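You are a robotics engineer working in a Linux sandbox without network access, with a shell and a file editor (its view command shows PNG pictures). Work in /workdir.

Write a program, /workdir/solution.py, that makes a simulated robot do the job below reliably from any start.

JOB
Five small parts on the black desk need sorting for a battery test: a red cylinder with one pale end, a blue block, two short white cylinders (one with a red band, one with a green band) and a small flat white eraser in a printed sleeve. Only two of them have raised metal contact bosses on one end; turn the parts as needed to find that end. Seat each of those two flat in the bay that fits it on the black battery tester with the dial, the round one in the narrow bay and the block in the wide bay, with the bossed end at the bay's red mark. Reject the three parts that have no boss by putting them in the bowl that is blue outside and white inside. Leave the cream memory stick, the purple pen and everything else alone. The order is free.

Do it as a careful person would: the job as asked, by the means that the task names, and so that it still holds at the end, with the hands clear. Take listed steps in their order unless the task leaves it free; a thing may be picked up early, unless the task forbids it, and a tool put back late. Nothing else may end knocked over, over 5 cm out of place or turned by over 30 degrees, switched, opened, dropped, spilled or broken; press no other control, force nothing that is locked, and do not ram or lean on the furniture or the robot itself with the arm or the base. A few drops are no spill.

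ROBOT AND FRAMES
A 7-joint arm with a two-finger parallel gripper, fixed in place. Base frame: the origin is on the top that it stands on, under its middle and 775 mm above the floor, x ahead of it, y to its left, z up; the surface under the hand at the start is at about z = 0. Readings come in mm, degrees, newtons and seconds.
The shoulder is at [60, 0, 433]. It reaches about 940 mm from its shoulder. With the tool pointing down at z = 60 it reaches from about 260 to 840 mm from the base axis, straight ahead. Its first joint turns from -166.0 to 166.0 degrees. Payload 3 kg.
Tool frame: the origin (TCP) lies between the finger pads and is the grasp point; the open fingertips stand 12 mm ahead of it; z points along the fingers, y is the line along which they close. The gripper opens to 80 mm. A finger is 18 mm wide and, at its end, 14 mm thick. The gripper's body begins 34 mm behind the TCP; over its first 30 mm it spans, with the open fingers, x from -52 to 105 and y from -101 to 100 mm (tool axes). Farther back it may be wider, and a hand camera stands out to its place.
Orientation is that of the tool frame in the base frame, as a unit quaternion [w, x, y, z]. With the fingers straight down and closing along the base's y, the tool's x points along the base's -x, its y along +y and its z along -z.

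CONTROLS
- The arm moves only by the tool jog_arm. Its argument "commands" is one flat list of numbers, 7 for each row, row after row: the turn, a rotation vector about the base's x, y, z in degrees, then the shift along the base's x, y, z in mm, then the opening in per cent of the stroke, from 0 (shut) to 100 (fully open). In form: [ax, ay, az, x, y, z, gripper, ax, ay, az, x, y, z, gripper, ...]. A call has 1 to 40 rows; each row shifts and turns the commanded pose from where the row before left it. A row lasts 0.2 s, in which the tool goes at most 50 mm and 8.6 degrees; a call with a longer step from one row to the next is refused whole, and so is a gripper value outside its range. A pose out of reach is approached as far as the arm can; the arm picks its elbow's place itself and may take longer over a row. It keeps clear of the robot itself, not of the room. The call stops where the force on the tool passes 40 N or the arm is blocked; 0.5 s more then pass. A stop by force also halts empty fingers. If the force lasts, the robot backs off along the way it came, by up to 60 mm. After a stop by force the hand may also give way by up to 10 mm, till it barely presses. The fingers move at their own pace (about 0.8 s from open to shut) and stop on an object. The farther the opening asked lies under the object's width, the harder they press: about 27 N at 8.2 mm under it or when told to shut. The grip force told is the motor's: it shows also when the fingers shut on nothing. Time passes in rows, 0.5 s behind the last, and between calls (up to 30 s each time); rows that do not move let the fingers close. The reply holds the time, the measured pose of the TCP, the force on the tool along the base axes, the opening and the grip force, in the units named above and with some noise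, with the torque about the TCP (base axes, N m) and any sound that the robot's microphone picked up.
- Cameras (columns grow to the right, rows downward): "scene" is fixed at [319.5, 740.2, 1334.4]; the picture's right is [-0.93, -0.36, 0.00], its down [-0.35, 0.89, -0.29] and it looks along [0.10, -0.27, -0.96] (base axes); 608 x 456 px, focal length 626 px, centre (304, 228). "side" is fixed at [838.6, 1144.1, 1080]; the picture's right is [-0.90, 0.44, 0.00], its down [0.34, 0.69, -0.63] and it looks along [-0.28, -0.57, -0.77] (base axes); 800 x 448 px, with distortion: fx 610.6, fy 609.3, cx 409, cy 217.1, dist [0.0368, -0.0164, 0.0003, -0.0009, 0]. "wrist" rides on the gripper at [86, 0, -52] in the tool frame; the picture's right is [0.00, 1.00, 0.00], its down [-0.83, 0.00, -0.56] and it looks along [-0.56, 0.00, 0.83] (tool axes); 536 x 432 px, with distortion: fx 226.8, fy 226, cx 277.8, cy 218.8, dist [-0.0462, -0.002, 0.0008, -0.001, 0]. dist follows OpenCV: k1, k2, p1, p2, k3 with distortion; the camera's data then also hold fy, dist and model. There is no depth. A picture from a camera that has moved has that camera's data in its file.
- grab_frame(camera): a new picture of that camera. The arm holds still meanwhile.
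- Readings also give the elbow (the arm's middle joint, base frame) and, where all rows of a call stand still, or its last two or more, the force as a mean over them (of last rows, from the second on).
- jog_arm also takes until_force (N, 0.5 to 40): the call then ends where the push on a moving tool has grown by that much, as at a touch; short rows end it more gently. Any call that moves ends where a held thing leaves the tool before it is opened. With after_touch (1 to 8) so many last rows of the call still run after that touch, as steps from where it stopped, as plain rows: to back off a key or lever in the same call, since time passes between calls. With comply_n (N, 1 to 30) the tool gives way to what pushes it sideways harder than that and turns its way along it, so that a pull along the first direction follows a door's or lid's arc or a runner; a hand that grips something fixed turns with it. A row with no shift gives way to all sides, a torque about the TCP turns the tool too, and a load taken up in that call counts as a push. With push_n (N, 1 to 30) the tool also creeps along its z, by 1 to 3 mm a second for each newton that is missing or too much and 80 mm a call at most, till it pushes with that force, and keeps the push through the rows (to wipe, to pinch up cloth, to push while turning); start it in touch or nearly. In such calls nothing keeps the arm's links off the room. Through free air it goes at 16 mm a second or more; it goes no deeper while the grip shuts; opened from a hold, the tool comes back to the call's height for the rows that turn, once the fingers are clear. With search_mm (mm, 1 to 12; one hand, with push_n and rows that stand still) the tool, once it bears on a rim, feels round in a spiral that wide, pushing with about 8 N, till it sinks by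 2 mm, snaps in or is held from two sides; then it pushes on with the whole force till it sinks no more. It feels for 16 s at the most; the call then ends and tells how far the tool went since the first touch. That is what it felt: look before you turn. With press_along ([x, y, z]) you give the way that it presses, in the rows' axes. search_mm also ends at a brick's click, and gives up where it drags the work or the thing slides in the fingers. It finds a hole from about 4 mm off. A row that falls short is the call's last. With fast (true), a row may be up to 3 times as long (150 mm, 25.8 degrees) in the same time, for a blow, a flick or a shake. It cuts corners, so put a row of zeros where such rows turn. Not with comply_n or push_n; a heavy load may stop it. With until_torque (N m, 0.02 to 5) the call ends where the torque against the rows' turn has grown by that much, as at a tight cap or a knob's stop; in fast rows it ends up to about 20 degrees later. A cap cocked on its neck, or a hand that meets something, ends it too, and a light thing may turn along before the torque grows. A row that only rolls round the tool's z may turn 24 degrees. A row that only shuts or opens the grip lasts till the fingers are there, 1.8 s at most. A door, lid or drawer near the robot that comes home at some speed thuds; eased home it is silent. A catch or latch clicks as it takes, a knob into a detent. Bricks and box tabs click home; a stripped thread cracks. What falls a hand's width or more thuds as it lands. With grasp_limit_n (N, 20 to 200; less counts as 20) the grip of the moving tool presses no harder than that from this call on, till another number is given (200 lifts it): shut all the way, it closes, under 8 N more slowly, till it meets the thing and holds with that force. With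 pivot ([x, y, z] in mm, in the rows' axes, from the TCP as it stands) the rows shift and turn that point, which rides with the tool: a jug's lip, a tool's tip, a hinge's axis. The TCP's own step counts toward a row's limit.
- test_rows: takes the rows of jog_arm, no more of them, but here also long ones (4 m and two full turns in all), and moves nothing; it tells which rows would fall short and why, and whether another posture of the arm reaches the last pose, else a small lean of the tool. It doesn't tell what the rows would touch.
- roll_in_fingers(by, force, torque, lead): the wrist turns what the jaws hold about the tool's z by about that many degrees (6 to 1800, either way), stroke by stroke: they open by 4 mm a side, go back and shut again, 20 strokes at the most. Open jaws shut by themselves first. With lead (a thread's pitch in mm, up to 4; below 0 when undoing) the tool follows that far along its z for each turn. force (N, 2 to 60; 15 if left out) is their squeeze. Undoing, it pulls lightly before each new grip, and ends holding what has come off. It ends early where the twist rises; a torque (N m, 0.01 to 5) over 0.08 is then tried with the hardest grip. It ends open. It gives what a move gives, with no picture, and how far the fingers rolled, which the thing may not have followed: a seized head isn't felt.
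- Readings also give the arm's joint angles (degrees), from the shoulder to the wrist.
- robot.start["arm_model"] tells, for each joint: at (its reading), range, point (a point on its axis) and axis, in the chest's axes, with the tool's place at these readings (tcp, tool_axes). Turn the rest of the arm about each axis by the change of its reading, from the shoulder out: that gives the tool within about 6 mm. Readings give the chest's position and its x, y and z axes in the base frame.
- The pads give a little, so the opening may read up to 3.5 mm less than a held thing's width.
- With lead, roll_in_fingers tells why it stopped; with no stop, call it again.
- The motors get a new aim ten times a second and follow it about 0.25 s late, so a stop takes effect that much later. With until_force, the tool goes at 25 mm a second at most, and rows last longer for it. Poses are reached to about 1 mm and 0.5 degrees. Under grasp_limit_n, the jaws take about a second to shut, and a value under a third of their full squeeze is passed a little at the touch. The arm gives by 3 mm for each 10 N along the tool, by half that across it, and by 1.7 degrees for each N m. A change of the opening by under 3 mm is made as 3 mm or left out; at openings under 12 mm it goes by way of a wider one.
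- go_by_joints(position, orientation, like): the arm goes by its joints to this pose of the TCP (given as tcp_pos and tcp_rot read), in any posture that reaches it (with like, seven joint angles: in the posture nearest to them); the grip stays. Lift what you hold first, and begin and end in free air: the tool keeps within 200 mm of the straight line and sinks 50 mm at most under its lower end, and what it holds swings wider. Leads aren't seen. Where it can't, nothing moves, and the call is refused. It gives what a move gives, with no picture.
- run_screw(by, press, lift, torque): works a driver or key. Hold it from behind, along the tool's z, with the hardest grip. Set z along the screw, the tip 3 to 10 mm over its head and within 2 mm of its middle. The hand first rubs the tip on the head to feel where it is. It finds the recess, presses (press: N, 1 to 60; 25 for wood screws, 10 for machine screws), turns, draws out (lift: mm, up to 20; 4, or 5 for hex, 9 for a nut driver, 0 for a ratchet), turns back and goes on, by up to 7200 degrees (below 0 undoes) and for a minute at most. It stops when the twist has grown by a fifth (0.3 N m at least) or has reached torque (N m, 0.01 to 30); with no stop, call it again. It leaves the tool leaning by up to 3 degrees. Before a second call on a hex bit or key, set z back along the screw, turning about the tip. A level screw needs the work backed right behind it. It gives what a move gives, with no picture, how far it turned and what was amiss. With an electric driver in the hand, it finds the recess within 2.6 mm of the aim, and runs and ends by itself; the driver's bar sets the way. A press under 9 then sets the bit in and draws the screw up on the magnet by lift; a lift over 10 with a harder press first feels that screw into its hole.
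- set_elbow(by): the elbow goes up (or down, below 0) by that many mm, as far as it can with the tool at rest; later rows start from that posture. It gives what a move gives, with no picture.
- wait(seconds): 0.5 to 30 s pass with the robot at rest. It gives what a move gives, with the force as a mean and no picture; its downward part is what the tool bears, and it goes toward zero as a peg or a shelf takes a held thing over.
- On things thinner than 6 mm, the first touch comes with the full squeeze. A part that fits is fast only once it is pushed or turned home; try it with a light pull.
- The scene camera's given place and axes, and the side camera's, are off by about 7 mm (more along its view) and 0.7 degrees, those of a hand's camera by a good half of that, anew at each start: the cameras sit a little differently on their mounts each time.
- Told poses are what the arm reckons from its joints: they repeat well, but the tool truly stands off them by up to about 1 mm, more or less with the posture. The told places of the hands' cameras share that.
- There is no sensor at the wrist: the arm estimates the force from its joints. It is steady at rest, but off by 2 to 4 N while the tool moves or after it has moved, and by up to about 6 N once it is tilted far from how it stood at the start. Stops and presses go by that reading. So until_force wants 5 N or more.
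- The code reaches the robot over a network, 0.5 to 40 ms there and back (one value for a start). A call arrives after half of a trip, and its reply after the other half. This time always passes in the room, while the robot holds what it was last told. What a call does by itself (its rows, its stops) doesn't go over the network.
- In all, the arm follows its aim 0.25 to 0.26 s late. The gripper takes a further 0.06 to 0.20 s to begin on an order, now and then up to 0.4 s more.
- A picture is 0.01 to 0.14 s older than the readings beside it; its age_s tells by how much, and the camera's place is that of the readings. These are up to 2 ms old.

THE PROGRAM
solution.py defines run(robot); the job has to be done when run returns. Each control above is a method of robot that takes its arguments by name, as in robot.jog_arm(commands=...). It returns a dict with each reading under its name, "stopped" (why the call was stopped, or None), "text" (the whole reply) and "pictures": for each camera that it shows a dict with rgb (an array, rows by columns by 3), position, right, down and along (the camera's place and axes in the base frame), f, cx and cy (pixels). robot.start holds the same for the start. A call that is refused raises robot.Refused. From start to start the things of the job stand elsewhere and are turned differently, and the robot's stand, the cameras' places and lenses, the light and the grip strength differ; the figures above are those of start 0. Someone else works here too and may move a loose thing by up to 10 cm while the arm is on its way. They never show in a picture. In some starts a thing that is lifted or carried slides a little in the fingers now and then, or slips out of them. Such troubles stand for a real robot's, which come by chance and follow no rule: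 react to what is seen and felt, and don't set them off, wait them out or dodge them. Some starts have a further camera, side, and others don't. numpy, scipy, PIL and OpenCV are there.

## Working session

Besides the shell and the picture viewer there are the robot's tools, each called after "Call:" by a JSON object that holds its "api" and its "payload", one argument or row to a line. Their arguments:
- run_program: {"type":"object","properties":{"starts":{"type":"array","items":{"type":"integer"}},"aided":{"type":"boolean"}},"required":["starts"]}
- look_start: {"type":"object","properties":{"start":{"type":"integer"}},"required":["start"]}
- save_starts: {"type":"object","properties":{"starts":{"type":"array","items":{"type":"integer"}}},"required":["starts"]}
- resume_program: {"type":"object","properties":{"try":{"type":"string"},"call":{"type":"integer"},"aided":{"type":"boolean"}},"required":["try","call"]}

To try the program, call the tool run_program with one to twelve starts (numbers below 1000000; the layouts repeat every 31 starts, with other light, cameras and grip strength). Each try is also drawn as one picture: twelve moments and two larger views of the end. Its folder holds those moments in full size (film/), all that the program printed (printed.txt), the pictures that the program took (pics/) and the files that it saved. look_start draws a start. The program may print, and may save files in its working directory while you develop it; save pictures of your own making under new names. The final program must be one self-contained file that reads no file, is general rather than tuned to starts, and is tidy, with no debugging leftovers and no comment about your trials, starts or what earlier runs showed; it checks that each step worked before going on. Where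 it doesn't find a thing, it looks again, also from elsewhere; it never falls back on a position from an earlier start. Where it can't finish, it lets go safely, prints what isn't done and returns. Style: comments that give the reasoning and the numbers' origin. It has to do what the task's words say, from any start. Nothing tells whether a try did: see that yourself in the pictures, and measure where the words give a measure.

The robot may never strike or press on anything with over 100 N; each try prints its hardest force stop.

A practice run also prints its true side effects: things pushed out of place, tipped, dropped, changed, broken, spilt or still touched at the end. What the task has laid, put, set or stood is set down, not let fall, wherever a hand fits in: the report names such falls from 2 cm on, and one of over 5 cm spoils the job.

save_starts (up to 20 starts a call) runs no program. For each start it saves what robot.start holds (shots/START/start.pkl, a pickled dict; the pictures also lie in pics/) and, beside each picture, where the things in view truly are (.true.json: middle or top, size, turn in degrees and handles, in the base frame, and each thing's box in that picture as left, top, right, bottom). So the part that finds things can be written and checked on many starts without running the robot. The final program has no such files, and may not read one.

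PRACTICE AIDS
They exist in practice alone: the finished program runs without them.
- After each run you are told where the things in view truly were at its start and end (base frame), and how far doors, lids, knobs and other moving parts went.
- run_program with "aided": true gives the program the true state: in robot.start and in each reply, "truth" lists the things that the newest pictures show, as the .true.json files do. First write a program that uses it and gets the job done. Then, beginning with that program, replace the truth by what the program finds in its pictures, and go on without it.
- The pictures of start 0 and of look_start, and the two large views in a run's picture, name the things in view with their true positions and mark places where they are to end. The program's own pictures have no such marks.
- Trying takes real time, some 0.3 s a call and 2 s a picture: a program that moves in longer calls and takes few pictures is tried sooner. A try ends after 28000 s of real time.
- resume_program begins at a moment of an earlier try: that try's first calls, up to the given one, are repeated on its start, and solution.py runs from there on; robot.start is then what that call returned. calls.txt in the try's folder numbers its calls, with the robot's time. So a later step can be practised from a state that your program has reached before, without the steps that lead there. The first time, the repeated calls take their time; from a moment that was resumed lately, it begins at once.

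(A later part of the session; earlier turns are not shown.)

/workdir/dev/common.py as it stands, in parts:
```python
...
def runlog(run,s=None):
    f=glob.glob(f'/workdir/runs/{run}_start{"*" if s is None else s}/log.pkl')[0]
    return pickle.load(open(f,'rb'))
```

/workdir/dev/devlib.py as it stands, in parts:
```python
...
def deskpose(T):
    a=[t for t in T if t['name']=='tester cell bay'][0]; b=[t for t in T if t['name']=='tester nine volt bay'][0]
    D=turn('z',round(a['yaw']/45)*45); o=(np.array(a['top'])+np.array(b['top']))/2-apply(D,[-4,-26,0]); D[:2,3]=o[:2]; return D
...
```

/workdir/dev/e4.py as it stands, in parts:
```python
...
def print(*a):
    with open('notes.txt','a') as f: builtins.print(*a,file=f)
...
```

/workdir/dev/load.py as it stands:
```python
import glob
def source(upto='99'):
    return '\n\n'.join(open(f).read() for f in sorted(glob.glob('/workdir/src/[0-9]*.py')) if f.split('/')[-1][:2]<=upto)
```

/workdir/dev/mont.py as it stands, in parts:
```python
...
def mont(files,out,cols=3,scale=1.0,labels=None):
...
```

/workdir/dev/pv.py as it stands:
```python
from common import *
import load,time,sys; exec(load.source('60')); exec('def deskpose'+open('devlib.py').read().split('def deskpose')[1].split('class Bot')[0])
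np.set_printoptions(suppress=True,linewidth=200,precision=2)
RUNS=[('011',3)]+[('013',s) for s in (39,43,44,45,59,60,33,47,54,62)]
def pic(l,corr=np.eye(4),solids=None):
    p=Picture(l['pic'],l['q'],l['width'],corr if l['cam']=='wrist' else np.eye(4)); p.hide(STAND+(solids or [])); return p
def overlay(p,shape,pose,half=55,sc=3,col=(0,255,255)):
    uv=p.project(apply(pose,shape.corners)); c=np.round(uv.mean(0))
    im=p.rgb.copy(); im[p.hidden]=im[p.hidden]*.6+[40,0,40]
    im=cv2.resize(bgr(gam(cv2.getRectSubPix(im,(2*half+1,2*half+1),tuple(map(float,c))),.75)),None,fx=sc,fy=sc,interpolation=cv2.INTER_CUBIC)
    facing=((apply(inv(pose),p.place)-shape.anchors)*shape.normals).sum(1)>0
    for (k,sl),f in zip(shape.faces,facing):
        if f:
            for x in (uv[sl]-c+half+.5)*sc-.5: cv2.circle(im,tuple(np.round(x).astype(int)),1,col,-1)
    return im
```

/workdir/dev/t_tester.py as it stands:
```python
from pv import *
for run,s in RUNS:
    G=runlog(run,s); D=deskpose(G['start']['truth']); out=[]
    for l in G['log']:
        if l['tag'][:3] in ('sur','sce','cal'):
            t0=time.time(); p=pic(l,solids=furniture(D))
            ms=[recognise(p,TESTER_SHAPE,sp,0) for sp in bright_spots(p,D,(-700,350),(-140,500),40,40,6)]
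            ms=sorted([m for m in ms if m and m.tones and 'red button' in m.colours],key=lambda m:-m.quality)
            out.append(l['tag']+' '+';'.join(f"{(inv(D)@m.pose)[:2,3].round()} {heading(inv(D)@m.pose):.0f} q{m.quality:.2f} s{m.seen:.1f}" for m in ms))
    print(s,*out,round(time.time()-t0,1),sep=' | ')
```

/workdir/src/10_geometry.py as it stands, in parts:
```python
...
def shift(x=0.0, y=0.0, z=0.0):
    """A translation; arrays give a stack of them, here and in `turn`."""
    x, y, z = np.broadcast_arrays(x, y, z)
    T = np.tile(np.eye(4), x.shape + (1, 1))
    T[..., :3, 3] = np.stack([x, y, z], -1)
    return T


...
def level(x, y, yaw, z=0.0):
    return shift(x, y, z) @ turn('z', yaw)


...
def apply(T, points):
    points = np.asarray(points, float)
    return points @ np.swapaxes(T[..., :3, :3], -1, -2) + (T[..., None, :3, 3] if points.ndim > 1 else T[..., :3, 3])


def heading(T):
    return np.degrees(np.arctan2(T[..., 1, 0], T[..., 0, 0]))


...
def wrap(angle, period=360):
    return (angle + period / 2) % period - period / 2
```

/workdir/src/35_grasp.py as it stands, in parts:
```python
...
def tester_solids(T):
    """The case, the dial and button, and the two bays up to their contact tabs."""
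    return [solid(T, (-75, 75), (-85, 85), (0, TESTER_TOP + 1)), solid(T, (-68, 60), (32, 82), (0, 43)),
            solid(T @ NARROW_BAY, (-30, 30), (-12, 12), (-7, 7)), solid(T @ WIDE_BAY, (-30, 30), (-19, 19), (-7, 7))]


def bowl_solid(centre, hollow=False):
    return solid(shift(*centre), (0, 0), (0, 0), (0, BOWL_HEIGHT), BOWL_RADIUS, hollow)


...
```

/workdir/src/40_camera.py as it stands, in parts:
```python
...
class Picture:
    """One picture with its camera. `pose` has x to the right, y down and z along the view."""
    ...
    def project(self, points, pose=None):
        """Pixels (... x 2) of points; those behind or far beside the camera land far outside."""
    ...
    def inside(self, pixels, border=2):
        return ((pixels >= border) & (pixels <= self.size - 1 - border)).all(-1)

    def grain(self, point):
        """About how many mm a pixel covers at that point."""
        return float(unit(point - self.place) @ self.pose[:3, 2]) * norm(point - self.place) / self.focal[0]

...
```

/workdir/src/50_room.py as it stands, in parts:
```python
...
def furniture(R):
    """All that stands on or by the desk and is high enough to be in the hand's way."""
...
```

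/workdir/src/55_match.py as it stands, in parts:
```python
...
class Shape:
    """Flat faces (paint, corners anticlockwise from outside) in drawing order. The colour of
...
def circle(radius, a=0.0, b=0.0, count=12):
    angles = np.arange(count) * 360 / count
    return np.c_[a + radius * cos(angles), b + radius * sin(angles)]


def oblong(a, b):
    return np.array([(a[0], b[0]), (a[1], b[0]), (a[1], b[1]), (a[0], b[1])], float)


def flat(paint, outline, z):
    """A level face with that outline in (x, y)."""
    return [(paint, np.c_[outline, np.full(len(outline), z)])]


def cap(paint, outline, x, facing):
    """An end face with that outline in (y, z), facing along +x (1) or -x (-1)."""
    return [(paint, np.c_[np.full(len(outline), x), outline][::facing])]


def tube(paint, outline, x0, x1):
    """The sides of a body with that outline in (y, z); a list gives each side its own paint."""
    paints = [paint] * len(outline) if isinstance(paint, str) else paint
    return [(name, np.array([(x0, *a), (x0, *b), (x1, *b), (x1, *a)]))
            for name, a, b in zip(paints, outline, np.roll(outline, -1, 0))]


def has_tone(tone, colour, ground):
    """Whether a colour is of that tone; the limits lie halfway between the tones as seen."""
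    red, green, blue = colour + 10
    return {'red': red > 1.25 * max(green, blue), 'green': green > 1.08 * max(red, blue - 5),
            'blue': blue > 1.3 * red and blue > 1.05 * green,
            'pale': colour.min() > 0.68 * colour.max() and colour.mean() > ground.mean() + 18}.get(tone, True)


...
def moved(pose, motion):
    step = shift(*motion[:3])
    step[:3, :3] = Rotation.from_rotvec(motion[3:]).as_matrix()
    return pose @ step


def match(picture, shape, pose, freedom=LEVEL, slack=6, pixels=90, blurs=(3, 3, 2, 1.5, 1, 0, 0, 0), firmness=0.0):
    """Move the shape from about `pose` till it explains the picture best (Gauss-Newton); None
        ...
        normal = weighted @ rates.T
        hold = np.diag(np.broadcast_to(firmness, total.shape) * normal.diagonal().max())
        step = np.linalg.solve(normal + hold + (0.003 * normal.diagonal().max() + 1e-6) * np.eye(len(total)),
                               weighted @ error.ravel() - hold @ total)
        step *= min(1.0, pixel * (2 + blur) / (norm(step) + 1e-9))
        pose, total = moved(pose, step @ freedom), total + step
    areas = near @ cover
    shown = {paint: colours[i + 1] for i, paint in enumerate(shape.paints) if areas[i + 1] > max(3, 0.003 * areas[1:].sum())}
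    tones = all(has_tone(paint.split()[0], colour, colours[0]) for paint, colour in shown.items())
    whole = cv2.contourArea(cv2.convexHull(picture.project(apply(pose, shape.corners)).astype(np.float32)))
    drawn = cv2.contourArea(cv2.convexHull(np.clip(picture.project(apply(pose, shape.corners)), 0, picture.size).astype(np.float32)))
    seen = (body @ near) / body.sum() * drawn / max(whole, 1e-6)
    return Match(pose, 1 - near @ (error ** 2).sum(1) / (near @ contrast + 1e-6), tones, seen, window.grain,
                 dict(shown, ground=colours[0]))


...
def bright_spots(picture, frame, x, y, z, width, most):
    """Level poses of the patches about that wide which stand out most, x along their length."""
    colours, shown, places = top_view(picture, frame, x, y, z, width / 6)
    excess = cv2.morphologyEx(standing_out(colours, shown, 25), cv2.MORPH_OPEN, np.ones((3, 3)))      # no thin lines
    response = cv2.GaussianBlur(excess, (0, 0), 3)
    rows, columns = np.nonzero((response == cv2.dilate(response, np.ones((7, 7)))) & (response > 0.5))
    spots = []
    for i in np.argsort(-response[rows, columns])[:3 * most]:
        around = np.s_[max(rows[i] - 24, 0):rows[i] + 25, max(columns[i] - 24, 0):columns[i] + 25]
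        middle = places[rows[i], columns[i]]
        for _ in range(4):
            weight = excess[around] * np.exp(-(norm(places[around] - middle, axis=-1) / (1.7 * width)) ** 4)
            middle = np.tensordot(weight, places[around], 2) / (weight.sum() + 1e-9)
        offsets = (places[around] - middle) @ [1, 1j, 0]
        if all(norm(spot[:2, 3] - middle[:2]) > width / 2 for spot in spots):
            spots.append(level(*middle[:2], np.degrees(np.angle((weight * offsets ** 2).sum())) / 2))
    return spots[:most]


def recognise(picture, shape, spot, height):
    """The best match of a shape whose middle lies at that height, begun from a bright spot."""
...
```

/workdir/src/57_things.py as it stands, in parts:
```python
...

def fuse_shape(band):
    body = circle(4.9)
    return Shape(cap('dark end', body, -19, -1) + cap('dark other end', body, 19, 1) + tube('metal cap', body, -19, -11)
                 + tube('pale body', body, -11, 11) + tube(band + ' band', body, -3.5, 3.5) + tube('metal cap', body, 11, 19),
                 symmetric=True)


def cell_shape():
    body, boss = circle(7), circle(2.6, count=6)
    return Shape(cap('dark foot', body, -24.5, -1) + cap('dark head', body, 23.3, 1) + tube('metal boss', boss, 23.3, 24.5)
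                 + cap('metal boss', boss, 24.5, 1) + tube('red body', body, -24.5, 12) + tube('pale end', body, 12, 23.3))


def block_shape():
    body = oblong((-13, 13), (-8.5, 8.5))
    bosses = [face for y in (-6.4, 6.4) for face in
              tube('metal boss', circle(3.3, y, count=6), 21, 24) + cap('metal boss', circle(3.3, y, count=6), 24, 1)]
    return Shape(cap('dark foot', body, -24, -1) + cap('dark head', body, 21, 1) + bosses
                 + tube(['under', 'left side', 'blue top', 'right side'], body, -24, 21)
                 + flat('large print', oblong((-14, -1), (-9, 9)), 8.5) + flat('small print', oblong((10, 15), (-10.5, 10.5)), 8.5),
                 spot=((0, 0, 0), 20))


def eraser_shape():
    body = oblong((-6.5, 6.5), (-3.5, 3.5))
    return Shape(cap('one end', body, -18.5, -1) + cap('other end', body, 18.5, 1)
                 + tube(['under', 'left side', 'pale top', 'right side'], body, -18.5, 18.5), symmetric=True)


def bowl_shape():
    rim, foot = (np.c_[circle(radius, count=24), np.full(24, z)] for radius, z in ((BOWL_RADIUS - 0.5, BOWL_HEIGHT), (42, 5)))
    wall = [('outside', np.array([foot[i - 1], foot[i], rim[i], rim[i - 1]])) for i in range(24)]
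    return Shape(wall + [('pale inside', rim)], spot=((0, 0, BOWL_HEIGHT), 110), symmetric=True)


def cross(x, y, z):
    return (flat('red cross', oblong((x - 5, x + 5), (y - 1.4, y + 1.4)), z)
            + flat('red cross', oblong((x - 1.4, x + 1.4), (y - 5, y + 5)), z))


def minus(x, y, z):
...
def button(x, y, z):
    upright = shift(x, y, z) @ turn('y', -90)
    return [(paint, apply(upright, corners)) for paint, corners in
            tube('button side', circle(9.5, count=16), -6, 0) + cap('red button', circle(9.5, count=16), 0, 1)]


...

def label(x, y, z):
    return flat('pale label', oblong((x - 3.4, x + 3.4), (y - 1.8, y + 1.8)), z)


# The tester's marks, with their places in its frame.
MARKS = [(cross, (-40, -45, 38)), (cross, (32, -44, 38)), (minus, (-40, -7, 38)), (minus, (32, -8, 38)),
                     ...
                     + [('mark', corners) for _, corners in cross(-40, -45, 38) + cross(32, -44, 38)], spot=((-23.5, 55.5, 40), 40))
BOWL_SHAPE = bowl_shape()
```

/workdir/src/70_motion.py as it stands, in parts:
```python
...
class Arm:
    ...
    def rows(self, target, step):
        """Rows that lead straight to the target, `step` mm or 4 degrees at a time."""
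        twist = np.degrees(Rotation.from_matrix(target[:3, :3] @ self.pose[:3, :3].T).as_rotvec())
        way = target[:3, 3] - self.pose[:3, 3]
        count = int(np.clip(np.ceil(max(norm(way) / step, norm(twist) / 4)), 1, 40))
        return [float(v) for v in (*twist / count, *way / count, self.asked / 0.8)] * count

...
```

View /tmp/a.png

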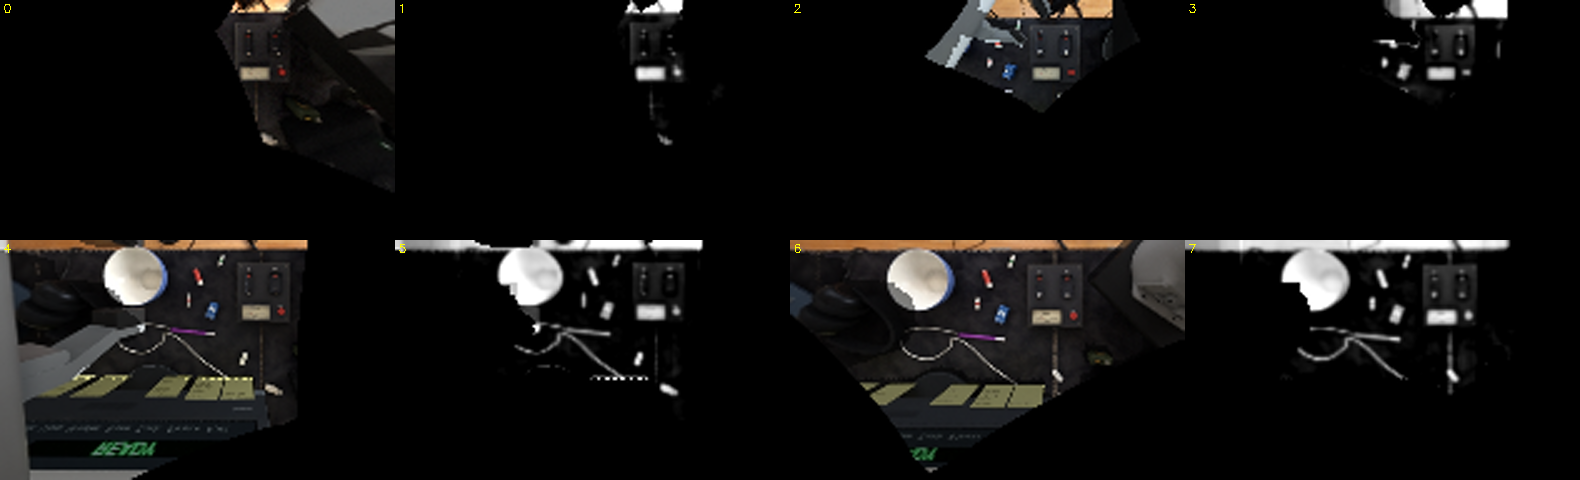

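```bash
cd /workdir/src; python3 - <<'E'
s=open('55_match.py').read()
s=s.replace('''            weight = excess[around] * np.exp(''','''            weight = core * np.exp(''')
s=s.replace('''        middle = places[rows[i], columns[i]]
''','''        middle, core = places[rows[i], columns[i]], np.maximum(excess[around] - 0.5 * response[rows[i], columns[i]], 0)
''')
s=s.replace('''    tones = all(has_tone(paint.split()[0], colour, colours[0]) for paint, colour in shown.items())
''','''    tones = all(has_tone(paint.split()[0], shown.get(paint, colours[0]), colours[0]) for paint in shape.paints)
''')
open('55_match.py','w').write(s)
E
cd ../dev; sed -i 's/40,40,6)\]/40,40,20)]/; s/and .red button. in m.colours\]/and m.quality>.5]/' t_tester.py; OMP_NUM_THREADS=1 python3 t_tester.py
cat > t_ba.py <<'E'
from pv import *
obs,cams=pickle.load(open('/tmp/obs.pkl','rb'))
obs=[o for o in obs if o[4]>.6]
S=sorted({o[0] for o in obs}); P={}
for k,d in cams.items(): P[k]=Picture.__new__(Picture); P[k].__dict__=d
M0=np.array([at for _,at in MARKS],float)
def res(x,show=False):
    M=M0+x[:M0.size].reshape(-1,3); r=[]
    C={s:moved(np.eye(4),x[M0.size+9*j:M0.size+9*j+6]*[1,1,1,.01,.01,.01]) for j,s in enumerate(S)}
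    T={s:level(*x[M0.size+9*j+6:M0.size+9*j+9]) for j,s in enumerate(S)}
    for s,i,k,uv,q,g,told,D,_ in obs: r.append((P[s,i].project(apply(D@T[s],M[k]),told@C[s])-uv)*g)
    if show: return np.array(r)
    y=x[M0.size:].reshape(-1,9)
    return np.r_[np.ravel(r)/.4,y[:,:3].ravel()/3,y[:,3:6].ravel()/.6,y[:,6:8].ravel()/.5,y[:,8]/.1,x[:M0.size]/10]
x=least_squares(res,np.zeros(M0.size+9*len(S)),loss='soft_l1').x
r=res(x,True); M=M0+x[:M0.size].reshape(-1,3)
for k in range(len(M)):
    e=norm(r[[o[2]==k for o in obs]],axis=1); print(k,MARKS[k][0].__name__,M[k],len(e),np.percentile(e,[50,90,100]) if len(e) else '')
for j,s in enumerate(S): print(s,x[M0.size+9*j:][:9],sum(o[0]==s for o in obs))
pickle.dump({s:moved(np.eye(4),x[M0.size+9*j:][:6]*[1,1,1,.01,.01,.01]) for j,s in enumerate(S)},open('/tmp/corr.pkl','wb'))
E
OMP_NUM_THREADS=1 python3 t_ba.py
```

```text
3 | survey [7. 0.] -0 q0.94 s1.0 | scene [6. 2.] -0 q0.94 s1.0 | cal0 [ 5. -1.] -0 q0.93 s1.0 | cal1 [-2.  0.] -0 q0.93 s1.0;[-2.  0.] -0 q0.93 s1.0 | cal2 [ 1. -3.] -1 q0.91 s1.0 | cal3 [-2.  0.] -0 q0.92 s1.0 | 0.3
39 | survey [-3. -1.] -0 q0.90 s1.0 | scene [-11.  10.] -1 q0.92 s1.0 | cal0 [1. 2.] -0 q0.91 s1.0 | cal1 [ 3. -3.] -0 q0.89 s1.0 | cal2 [4. 3.] -1 q0.92 s1.0 | cal3 [ 2. -3.] -0 q0.91 s1.0 | scene  | 0.3
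43 | survey [ 4. -3.] -0 q0.93 s1.0 | scene [ 3. -7.] 0 q0.93 s1.0 | cal0 [ 0. -1.] -0 q0.93 s1.0 | cal1 [2. 4.] 0 q0.93 s1.0 | cal2 [-1.  4.] -0 q0.92 s1.0 | cal3 [4. 1.] 0 q0.94 s1.0 | 0.3
44 | survey [-2. -3.] -0 q0.90 s1.0 | scene [11. -6.] 1 q0.97 s1.0 | cal0 [ 1. -0.] -0 q0.89 s1.0 | cal1 [ 3. -0.] -0 q0.88 s1.0 | cal2 [2. 2.] -1 q0.90 s1.0 | cal3 [ 2. -0.] -0 q0.90 s1.0 | 0.3
45 | survey [-3. -1.] 0 q0.86 s1.0 | scene [-3.  5.] 0 q0.93 s1.0 | cal0 [ 6. -2.] 1 q0.85 s1.0 | cal1 [ 3. -3.] 1 q0.84 s1.0 | cal2 [ 5. -2.] 0 q0.83 s1.0 | cal3 [ 1. -3.] 0 q0.83 s1.0 | 0.4
59 | survey [7. 1.] 0 q0.93 s1.0 | scene [ 0. -5.] -1 q0.95 s1.0 | cal0 [ 3. -4.] -0 q0.93 s1.0 | cal1 [0. 3.] 1 q0.91 s1.0 | cal2 [-1. -3.] 0 q0.90 s1.0 | cal3 [1. 4.] 0 q0.92 s1.0 | 0.3
60 | survey [-0. -5.] -0 q0.89 s1.0 | scene  | cal0 [8. 1.] 0 q0.88 s1.0 | cal1 [ 9. -3.] 0 q0.85 s1.0 | cal2 [ 8. -1.] 1 q0.85 s1.0 | cal3 [ 2. -5.] -0 q0.83 s1.0 | 0.3
33 | survey [5. 7.] -0 q0.95 s1.0 | scene [3. 4.] 0 q0.93 s1.0;[3. 4.] 0 q0.93 s1.0 | 0.5
47 | survey [ 2. -4.] -0 q0.94 s1.0 | scene  | 0.3
54 | survey [5. 4.] -0 q0.96 s1.0 | scene [ 3. -3.] 0 q0.94 s1.0 | 0.3
62 | survey [-4.  1.] 0 q0.88 s1.0 | scene  | cal0 [0. 3.] -0 q0.83 s1.0 | cal1 [-0. -2.] -0 q0.82 s1.0;[-1. -2.] -1 q0.81 s1.0 | cal2 [4. 0.] 0 q0.82 s1.0 | cal3 [-0. -1.] 1 q0.83 s1.0;[-2. -1.] -0 q0.82 s1.0 | 0.5
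0 cross [-39.52 -44.15  37.64] 17 [0.16 0.2  0.24]
1 cross [ 32.37 -43.27  37.65] 24 [0.17 0.33 0.57]
2 minus [-39.48  -6.34  37.5 ] 32 [0.16 0.32 1.02]
3 minus [32.28 -7.43 37.79] 34 [0.18 0.39 0.55]
4 button [48.19 52.13 40.95] 49 [0.23 0.5  4.38]
5 screw [-63.3  -73.43  36.47] 33 [0.3  0.56 0.77]
6 screw [64.44 74.35 35.99] 33 [0.24 0.48 0.75]
7 screw [ 64.16 -73.06  37.43] 6 [0.31 0.54 0.54]
8 screw [-63.38  74.81  34.69] 2 [0.06 0.06 0.06]
9 label [-39.71 -65.23  34.21] 25 [0.37 4.17 9.71]
10 label [ 31.81 -65.22  34.05] 18 [0.36 1.08 3.3 ]
3 [ 0.92 -1.72  3.93  0.31  0.85 -0.37 -0.43 -1.19  0.14] 33
33 [ 0.14  1.62 12.59 -0.29 -0.03 -0.2   0.02  0.05 -0.01] 4
39 [-3.12 -1.72 -0.51 -0.63  0.14 -0.46 -0.27  0.16  0.03] 39
43 [ 0.17 -0.16  6.81 -0.42 -0.1  -0.06 -0.53  0.34  0.  ] 38
44 [-0.06  1.37 -0.3   0.04 -0.41 -0.58 -0.03  0.36 -0.04] 41
45 [-0.09  1.98 -6.1   0.53  0.42  0.24  0.8  -1.02 -0.03] 25
47 [-1.46 -0.31 -1.15  0.15 -0.6   0.34  0.01 -0.04  0.02] 6
54 [-1.32  1.68  5.54 -0.57 -0.14 -0.28  0.05  0.04 -0.01] 5
59 [ 2.55  1.75  1.1   0.    0.47  1.12  0.28  0.02 -0.05] 33
60 [-2.22  0.68 -6.93 -0.33 -0.27 -0.24  0.86 -0.54  0.01] 30
62 [-0.33  0.36 -7.48 -0.5  -0.43 -0.2  -0.25  1.93 -0.02] 19
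```

```bash
cd /workdir/src; python3 - <<'E'
s=open('57_things.py').read()
a=s.index('def label'); b=s.index("# The tester's marks")
s=s[:a]+s[b:]
a=s.index("MARKS = "); b=s.index("BOWL_SHAPE")
s=s[:a]+'''MARKS = [(Shape(faces(0, 0, 0)), np.array(place)) for faces, place in (
    (cross, (-40, -45, 37.6)), (cross, (32, -44, 37.6)), (minus, (-40, -7, 37.6)), (minus, (32, -8, 37.6)),
    (button, (47.8, 51.5, 41)), (screw, (-63.9, -73.9, 36.3)), (screw, (63.9, 73.9, 36.3)), (screw, (63.9, -73.9, 36.3)))]
TESTER_SHAPE = Shape(flat('pale dial', oblong((-62, 15), (37, 74)), 40) + button(47.8, 51.5, 41)
                     + [('mark', corners) for _, corners in cross(-40, -45, 37.6) + cross(32, -44, 37.6)],
                     spot=((-23.5, 55.5, 40), 40))
'''+s[b:]
open('57_things.py','w').write(s)
E
cd ../dev; cat >> pv.py <<'E'
CORR=pickle.load(open('/tmp/corr.pkl','rb'))
SH={'aa':(cell_shape(),7),'9v':(block_shape(),8.5),'red':(fuse_shape('red'),5),'green':(fuse_shape('green'),5),'er':(eraser_shape(),3.5)}
def tparts(T,D):
    o={}
    for t in T:
        n={'aa cell':'aa','nine volt battery':'9v','cartridge fuse':'f','eraser':'er'}.get(t['name'])
        if not n or t['centre'][2]>9.5: continue
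        if n=='f': n='red' if apply(inv(D),t['centre'])[1]>-40 else 'green'
        o[n]=level(*t['centre'][:2],t['yaw']-(0 if n=='er' else 90),SH[n][1])
    return o
E
cat > t_parts.py <<'E'
from pv import *
rows=[]; ims=[]; labs=[]
for run,s in RUNS[:7][int(sys.argv[1])::2]:
    G=runlog(run,s); D=deskpose(G['start']['truth']); F=furniture(D)+[bowl_solid(apply(D,[-330,-40,0]))]+tester_solids(D)[:1]
    for l in G['log']:
        if not l['tag'].startswith(('survey','scene','close','hover','behind','under')): continue
        t0=time.time(); p=pic(l,CORR[s],F); T=tparts(l['truth'],D); found=set()
        sps=bright_spots(p,D,(-600,300),(-135,500),6,12,20)
        for sp in sps:
            for n,(sh,h) in SH.items():
                m=recognise(p,sh,sp,h)
                if not m: continue
                ok=n in T and norm(T[n][:2,3]-m.pose[:2,3])<(25 if l['cam']=='scene' else 8)
                E=inv(T[n])@m.pose if ok else inv(D)@m.pose
                if ok: found.add(n)
                rows.append(dict(s=s,tag=l['tag'],n=n,ok=ok,q=m.quality,tones=m.tones,seen=m.seen,grain=m.grain,e=E[:2,3],a=wrap(heading(E),180 if sh.symmetric else 360),col=m.colours,im=overlay(p,sh,m.pose,40,2) if ok or m.quality>.6 and m.tones else None))
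        for n in T:
            uv=p.project(T[n][:3,3])
            if n not in found and p.inside(uv,12) and not p.hidden[int(uv[1]),int(uv[0])]: rows.append(dict(s=s,tag=l['tag'],n=n,ok=None,im=overlay(p,SH[n][0],T[n],40,2),grain=p.grain(T[n][:3,3])))
    print(s,len(sps),time.time()-t0)
pickle.dump(rows,open(f'/tmp/rows{sys.argv[1]}.pkl','wb'))
E
cat > t_rows.py <<'E'
from pv import *
R=sum((pickle.load(open(f'/tmp/rows{i}.pkl','rb')) for i in (0,1)),[])
for n in SH:
    for lo,hi in ((0,1.0),(1.0,9)):
        r=[x for x in R if x['n']==n and lo<x['grain']<=hi]; g=[x for x in r if x['ok'] and x['seen']>.9]; b=[x for x in r if x['ok'] is not None and not x['ok'] and x['tones']]
        print(n,hi,'n',len(g),'missed',sum(x['ok'] is None for x in r),'tonefail',sum(not x['tones'] for x in g),'q',np.percentile([x['q'] for x in g],[0,10,50]),'e',np.median([x['e'] for x in g],0),np.percentile([norm(x['e']) for x in g],[50,90,100]),'a',np.percentile([abs(x['a']) for x in g],[50,90,100]),'false',np.array(sorted([x['q'] for x in b])[::-1][:4]))
sel=[x for x in R if x['ok'] is None or x['ok'] and x['seen']>.9 and (not x['tones'] or x['q']<.6 or abs(x['a'])>10) or x['ok'] is not None and not x['ok'] and x['tones'] and x['q']>.75]
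print(len(sel)); sel=sel[:66]
mont([x['im'] for x in sel],'/tmp/a.png',11,1,[f"{x['s']} {x['n']} {'miss' if x['ok'] is None else ('T' if x['ok'] else 'F')+'%.2f %d %d'%(x['q'],x['tones'],x['a'])}" for x in sel])
E
export OMP_NUM_THREADS=1; python3 t_parts.py 0 & python3 t_parts.py 1; wait; python3 t_rows.py
```

```text
39 8 1.664536476135254
44 10 1.9581880569458008
59 8 1.4975244998931885
3 8 1.4878103733062744
43 8 1.3777003288269043
45 10 1.8500914573669434
60 9 1.661825180053711
aa 1.0 n 53 missed 0 tonefail 0 q [0.64 0.82 0.87] e [ 1.66 -0.43] [2.07 2.64 3.51] a [0.23 0.51 0.68] false [0.83 0.8  0.69 0.37]
aa 9 n 10 missed 0 tonefail 0 q [0.81 0.82 0.86] e [ 1.4  -1.41] [ 2.47 10.73 18.56] a [0.21 0.4  0.55] false []
9v 1.0 n 38 missed 7 tonefail 0 q [0.58 0.86 0.89] e [ 0.92 -0.6 ] [1.41 2.3  5.83] a [0.33 0.84 1.26] false [0.62 0.61 0.61 0.53]
9v 9 n 14 missed 0 tonefail 0 q [0.8  0.89 0.92] e [ 0.85 -0.89] [ 2.52  8.08 17.03] a [0.32 0.63 0.68] false []
red 1.0 n 14 missed 0 tonefail 0 q [0.9  0.9  0.92] e [-0.91  0.28] [1.51 1.84 1.9 ] a [0.47 1.17 1.32] false []
red 9 n 12 missed 0 tonefail 0 q [0.86 0.92 0.94] e [-0.02  1.08] [ 2.24  9.34 17.77] a [0.44 1.05 2.38] false [0.56]
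green 1.0 n 19 missed 0 tonefail 1 q [0.71 0.88 0.93] e [-0.    0.17] [0.92 2.17 6.17] a [0.3  0.51 0.92] false []
green 9 n 11 missed 0 tonefail 0 q [0.86 0.92 0.94] e [-0.44  0.39] [ 1.23  8.21 19.  ] a [0.52 1.07 1.25] false []
er 1.0 n 19 missed 0 tonefail 0 q [0.87 0.95 0.98] e [ 0.07 -0.87] [1.26 2.11 2.27] a [0.51 0.71 1.08] false [0.92 0.92 0.92 0.92]
er 9 n 10 missed 0 tonefail 0 q [0.93 0.96 0.97] e [-0.11 -1.58] [ 5.6  13.86 14.44] a [0.98 1.58 1.62] false [0.99 0.96 0.95 0.94]
99
```

View /tmp/a.png

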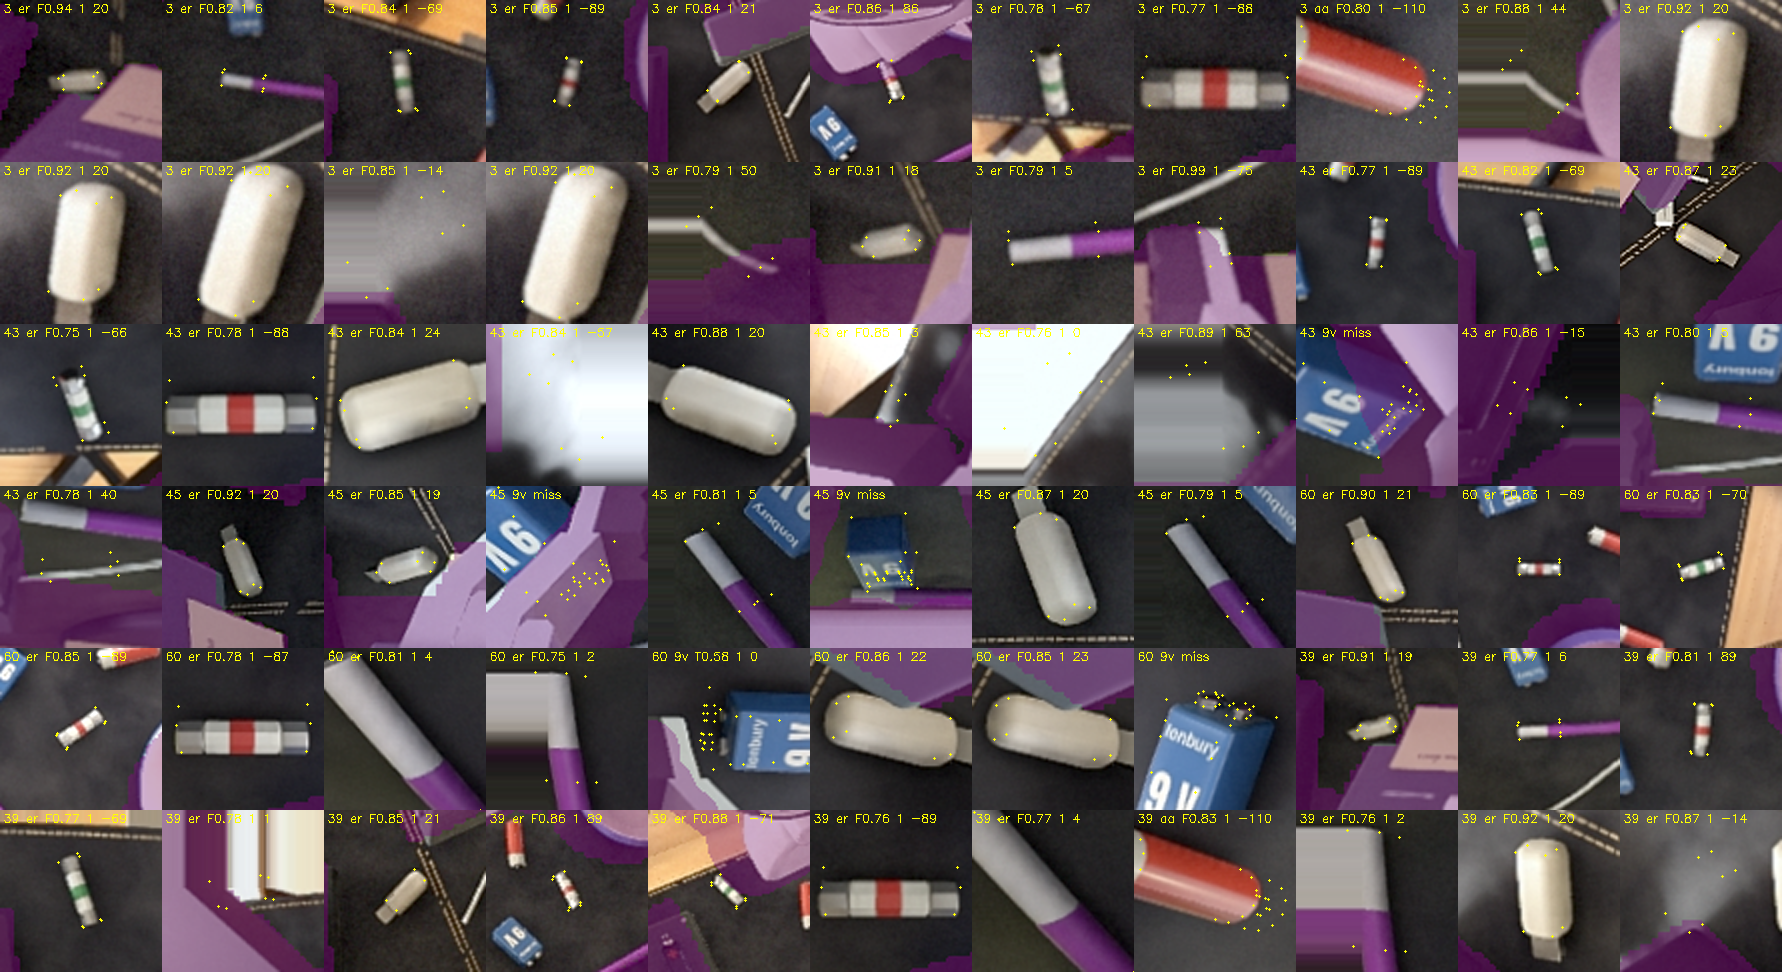

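```bash
cd /workdir/dev; cat > t_tune.py <<'E'
from pv import *
def aa(x0,x1,sp,bl,r,br):
    body, boss = circle(r), circle(br, count=6)
    return Shape(cap('dark foot', body, x0, -1) + cap('dark head', body, x1, 1) + tube('metal boss', boss, x1, x1+bl)
                 + cap('metal boss', boss, x1+bl, 1) + tube('red body', body, x0, sp) + tube('pale end', body, sp, x1))
def nv(x0,x1,w,h,bl,by,br,a0,a1,aw,b0,b1,bw):
    body = oblong((-w, w), (-h, h))
    bosses = [face for y in (-by, by) for face in tube('metal boss', circle(br, y, count=6), x1, x1+bl) + cap('metal boss', circle(br, y, count=6), x1+bl, 1)]
    return Shape(cap('dark foot', body, x0, -1) + cap('dark head', body, x1, 1) + bosses + tube(['under', 'left side', 'blue top', 'right side'], body, x0, x1)
                 + flat('large print', oblong((a0, a1), (-aw, aw)), h) + flat('small print', oblong((b0, b1), (-bw, bw)), h))
def er(l,w,h):
    body = oblong((-w, w), (-3.5, h))
    return Shape(cap('one end', body, -l, -1) + cap('other end', body, l, 1)+ tube(['under', 'left side', 'pale top', 'right side'], body, -l, l))
def fu(l,r,c,b):
    body = circle(r)
    return Shape(cap('dark end', body, -l, -1) + cap('dark other end', body, l, 1) + tube('metal cap', body, -l, -c)+ tube('pale body', body, -c, c) + tube('band', body, -b, b) + tube('metal cap', body, c, l))
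def stick(x0,x1,w,h,pl,pw,ph,t,k):
    body=circle(1,count=8)*[w,h]; plug=oblong((-pw,pw),(-ph,ph))
    return Shape(tube('plug',plug,x1,x1+pl)+cap('plug',plug,x1+pl,1)+tube('pale body',body*k,x0,x1)+cap('pale body',body*k,x0,-1)+cap('pale body',body*k,x1,1)+tube('pale body',body,x0+t,x1-t)+cap('pale body',body,x0+t,-1)+cap('pale body',body,x1-t,1))
CASES={'aa':(aa,[-24.5,23.3,12,1.2,7,2.6]),'9v':(nv,[-24,21,13,8.5,3,6.4,3.3,-14,-1,9,10,15,10.5]),'er':(er,[18.5,6.5,3.5]),'fu':(fu,[19,4.9,11,3.5]),'stick':(stick,[-26.5,15,9,7,11,6,2.3,4,.7])}
for name in sys.argv[1:]:
    f,x=CASES[name]; x=np.array(x,float); data=[]
    for run,s in RUNS[:7]:
        G=runlog(run,s); D=deskpose(G['start']['truth']); F=furniture(D)
        for l in G['log']:
            if not l['tag'].startswith(('close','hover','cal','behind','under')): continue
            T=tparts(l['truth'],D)
            if name=='stick': Ts=[D@level(33,287,20,7)]
            else: Ts=[T[k] for k in ([name] if name!='fu' else ['red','green']) if k in T and ({'aa':'aa','9v':'nine','er':'eraser','fu':'fuse'}[name] in l['tag'])]
            if not Ts: continue
            p=pic(l,CORR[s],F)
            for t in Ts:
                m=match(p,f(*x),t)
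                if m and m.seen>.97 and m.grain<.95 and m.quality>.75: data.append([p,m.pose,t])
    data=data[::max(1,len(data)//14)]
    def ev(x,keep=False):
        sh=f(*x); ms=[match(p,sh,T,blurs=(0,0),pixels=130) for p,T,_ in data]
        if keep:
            for d,m in zip(data,ms): d[1]=m.pose
        return np.mean([m.quality for m in ms])
    best=ev(x,True); print(name,len(data),best)
    for step in (1,.6,.3,.2):
        for i in range(len(x)):
            for sg in (1,-1):
                while True:
                    y=x.copy(); y[i]+=sg*step*(.1 if name=='stick' and i==8 else 1); q=ev(y)
                    if q>best+1e-4: x=y; best=ev(x,True)
                    else: break
    print(name,x,best,np.median([(inv(t)@T)[:2,3] for _,T,t in data],0))
E
export OMP_NUM_THREADS=1; python3 t_tune.py aa er fu stick & python3 t_tune.py 9v; wait
```

```text
9v 14 0.8869760538733252
9v [-24.   20.   12.7   8.2   4.    6.4   2.6 -13.    0.7   9.   11.   14.3  10.5] 0.9081474560255272 [ 0.43 -0.7 ]
aa 13 0.8541277046140346
aa [-25.8  22.7  12.    1.8   7.    2.6] 0.8561854461490342 [ 2.35 -0.49]
er 18 0.9703229866079446
er [18.2  6.6  2.9] 0.9723268624491325 [ 0.48 -0.8 ]
fu 15 0.922320358714272
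fu [18.7  4.6 10.7  3.3] 0.9338073329032657 [-0.37  0.36]
stick 10 0.9101590979524369
stick [-26.5   15.     9.6    6.    11.8    5.3    1.4    3.     0.63] 0.9240853253777752 [ 1.95 -0.74]
```

```bash
cd /workdir/src; python3 - <<'E'
s=open('57_things.py').read()
a=s.index('def fuse_shape'); b=s.index("def bowl_shape")
s=s[:a]+'''def fuse_shape(band):
    body = circle(4.7)
    return Shape(cap('dark end', body, -18.7, -1) + cap('dark other end', body, 18.7, 1) + tube('metal cap', body, -18.7, 18.7)
                 + tube('pale body', body, -10.7, 10.7) + tube(band + ' band', body, -3.3, 3.3), symmetric=True)


def cell_shape():
    body, boss = circle(7), circle(2.6, count=6)
    return Shape(cap('dark foot', body, -24, -1) + cap('dark head', body, 24.5, 1) + tube('metal boss', boss, 24.5, 26.3)
                 + cap('metal boss', boss, 26.3, 1) + tube('red body', body, -24, 13.8) + tube('pale end', body, 13.8, 24.5))


def block_shape():
    body = oblong((-12.7, 12.7), (-8.3, 8.3))
    bosses = [face for y in (-6.4, 6.4) for face in
              tube('metal boss', circle(2.8, y, count=6), 20, 24) + cap('metal boss', circle(2.8, y, count=6), 24, 1)]
    return Shape(cap('dark foot', body, -24, -1) + cap('dark head', body, 20, 1) + bosses
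                 + tube(['under', 'left side', 'blue top', 'right side'], body, -24, 20)
                 + flat('large print', oblong((-13, 0.7), (-9, 9)), 8.3) + flat('small print', oblong((11, 14.3), (-10.5, 10.5)), 8.3),
                 spot=((0, 0, 0), 20))


def eraser_shape():
    body = oblong((-6.6, 6.6), (-3.5, 3))
    return Shape(cap('one end', body, -18.2, -1) + cap('other end', body, 18.2, 1)
                 + tube(['under', 'left side', 'pale top', 'right side'], body, -18.2, 18.2), symmetric=True)


def stick_shape():
    body, plug = circle(1, count=8) * [9.6, 6], oblong((-5.3, 5.3), (-1.5, 1.5))
    faces = tube('plug', plug, 15, 27) + cap('plug', plug, 27, 1)
    for size, x0, x1 in ((0.65, -26.5, 15), (1, -23.5, 12)):
        faces += cap('body end', size * body, x0, -1) + cap('body end', size * body, x1, 1)
        faces += tube(['body left'] * 2 + ['body right'] * 2 + ['body right'] * 2 + ['body left'] * 2, size * body, x0, x1)
    return Shape(faces, spot=((-4, 0, 0), 18))


def pen_tip_shape():
    body = circle(4.5)
    return Shape(cap('end', body, -12, -1) + tube('pale tip', body, -12, 12) + tube('barrel', body, 12, 45))


'''+s[b:]
open('57_things.py','w').write(s)
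s=open('55_match.py').read()
s=s.replace("colour.mean() > ground.mean() + 18}","colour.mean() > 1.2 * ground.mean() + 12}")
open('55_match.py','w').write(s)
E
cd ../dev; python3 - <<'E'
s=open('t_parts.py').read()
a=s.index("        for sp in sps:"); b=s.index("                ok=n in T")
s=s[:a]+'''        for sp in sps:
            ms={n:recognise(p,sh,sp,h) for n,(sh,h) in SH.items()}; ms={n:m for n,m in ms.items() if m and m.tones and m.seen>.6}
            rank=sorted(ms,key=lambda n:-ms[n].quality)
            for n in rank[:1]:
                m=ms[n]; sh=SH[n][0]
                if n in ('stick','pen'):
                    if 'er' in ms: rows.append(dict(s=s,n=n,ok=False,grain=m.grain,margin=m.quality-ms['er'].quality,q=m.quality,tones=False))
                    continue
'''+s[b:].replace("col=m.colours,","col=m.colours,margin=m.quality-max([0]+[ms[k].quality for k in rank[1:]]),")
s=s.replace("rows=[];","SH.update(stick=(stick_shape(),7),pen=(pen_tip_shape(),5)); rows=[];")
open('t_parts.py','w').write(s)
s=open('t_rows.py').read()
s=s.replace("'false',","'margin',np.percentile([x['margin'] for x in g],[0,10,50]),'false',").replace("x['q']>.75]","x['q']>.6]")
s+='''
for n in ('stick','pen'):
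    for lo,hi in ((0,1.0),(1.0,9)): print(n,hi,np.array(sorted(x['margin'] for x in R if x['n']==n and lo<x['grain']<=hi and x['q']>.7))[:12])
'''
open('t_rows.py','w').write(s)
E
export OMP_NUM_THREADS=1; python3 t_parts.py 0 & python3 t_parts.py 1; wait; python3 t_rows.py
```

```text
39 8 2.181530714035034
44 10 2.6827173233032227
59 8 2.0923094749450684
3 8 2.1003453731536865
43 8 1.9447393417358398
45 10 2.5542612075805664
60 9 2.3503611087799072
aa 1.0 n 53 missed 1 tonefail 0 q [0.64 0.83 0.88] e [ 0.41 -0.48] [1.07 2.4  2.93] a [0.23 0.54 0.89] margin [0.03 0.06 0.09] false [0.37]
aa 9 n 10 missed 0 tonefail 0 q [0.82 0.82 0.87] e [ 0.4  -1.47] [ 2.36 10.89 17.92] a [0.29 0.37 0.44] margin [0.   0.   0.03] false []
9v 1.0 n 38 missed 8 tonefail 0 q [0.6  0.88 0.93] e [ 0.64 -0.65] [1.37 1.81 5.68] a [0.24 0.43 0.69] margin [0.21 0.27 0.43] false [0.73 0.67]
9v 9 n 14 missed 0 tonefail 0 q [0.81 0.91 0.93] e [ 0.24 -0.95] [ 2.67  8.73 16.84] a [0.36 0.76 0.81] margin [0.22 0.23 0.27] false []
red 1.0 n 14 missed 0 tonefail 0 q [0.92 0.92 0.93] e [-0.92  0.42] [1.48 1.87 2.07] a [0.37 1.09 1.44] margin [0.13 0.14 0.16] false []
red 9 n 12 missed 0 tonefail 0 q [0.87 0.93 0.95] e [-0.08  1.1 ] [ 2.25  9.45 17.72] a [0.46 1.01 2.69] margin [0.04 0.05 0.1 ] false [0.65]
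green 1.0 n 18 missed 0 tonefail 0 q [0.89 0.91 0.94] e [-0.01  0.12] [0.96 2.03 2.51] a [0.29 0.61 1.09] margin [0.09 0.14 0.19] false []
green 9 n 11 missed 0 tonefail 0 q [0.88 0.93 0.95] e [-0.36  0.4 ] [ 1.36  8.13 18.84] a [0.4  0.73 1.32] margin [0.08 0.1  0.13] false []
er 1.0 n 19 missed 0 tonefail 0 q [0.87 0.96 0.98] e [ 0.43 -0.72] [1.21 1.76 2.16] a [0.47 0.76 0.98] margin [0.04 0.1  0.19] false [0.91 0.9  0.87 0.8 ]
er 9 n 10 missed 0 tonefail 0 q [0.93 0.96 0.97] e [ 0.51 -1.53] [ 5.38 14.48 14.48] a [0.95 1.25 1.6 ] margin [0.05 0.07 0.11] false [0.93 0.77 0.64 0.64]
34
stick 1.0 [0.01 0.02 0.02 0.02 0.02 0.02 0.04 0.05 0.08 0.08 0.08 0.09]
stick 9 [0.03 0.04 0.06 0.06 0.06 0.07 0.07 0.08 0.08 0.08 0.1  0.1 ]
pen 1.0 [0.01 0.03 0.04 0.05 0.07 0.1  0.12 0.13 0.14 0.16 0.18 0.19]
pen 9 [0.03 0.04 0.11 0.13 0.13 0.13 0.15 0.15 0.16 0.18 0.18 0.19]
```

View /tmp/a.png

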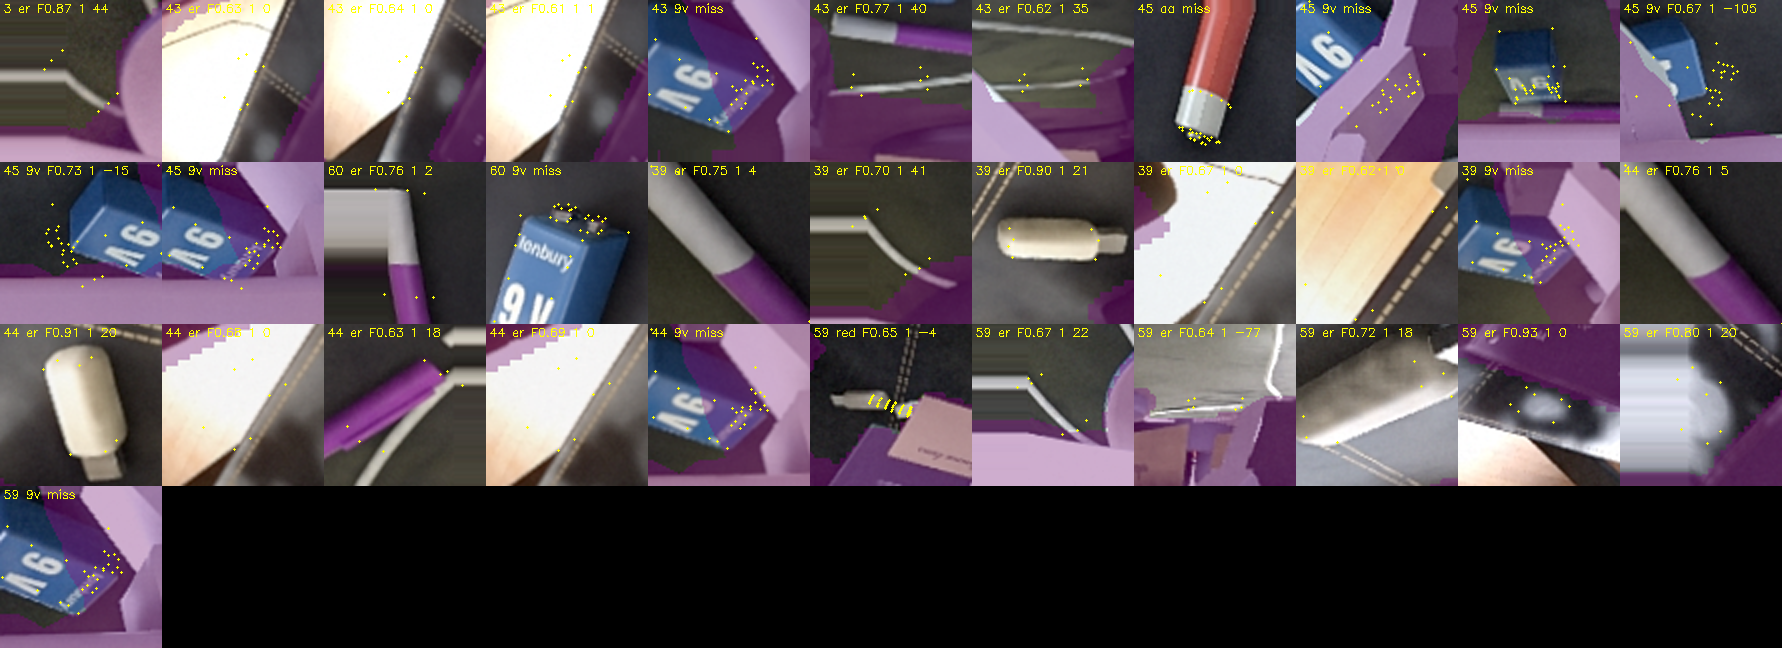

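```bash
cd /workdir/dev; cat > t1.py <<'E'
from pv import *
ims=[];labs=[]
big=oblong((-8.5,8.5),(-7,4)); plug=oblong((-5.5,5.5),(-2,2))
alt=Shape(tube('plug',plug,15,27)+cap('plug',plug,27,1)+cap('one end',big,-25,-1)+cap('other end',big,15,1)+tube(['under','left side','top','right side'],big,-25,15),spot=((-4,0,0),18))
for run,s in RUNS[:7]:
    G=runlog(run,s); D=deskpose(G['start']['truth']); F=furniture(D)
    for l in G['log']:
        if not l['tag'].startswith(('close','hover','cal','behind','under')): continue
        p=pic(l,CORR[s],F); T=D@level(33,287,20,7); e=match(p,eraser_shape(),T@shift(-4,0,-3.5))
        if not e or e.seen<.9 or e.grain>1.1: continue
        m=match(p,stick_shape(),T); a=match(p,alt,T)
        ims.append(overlay(p,stick_shape(),m.pose,50,2)); labs.append('%d e%.2f s%.2f a%.2f'%(s,e.quality,m.quality,a.quality))
mont(ims,'/tmp/a.png',9,1,labs)
E
python3 t1.py
```

```text
(no output)
```

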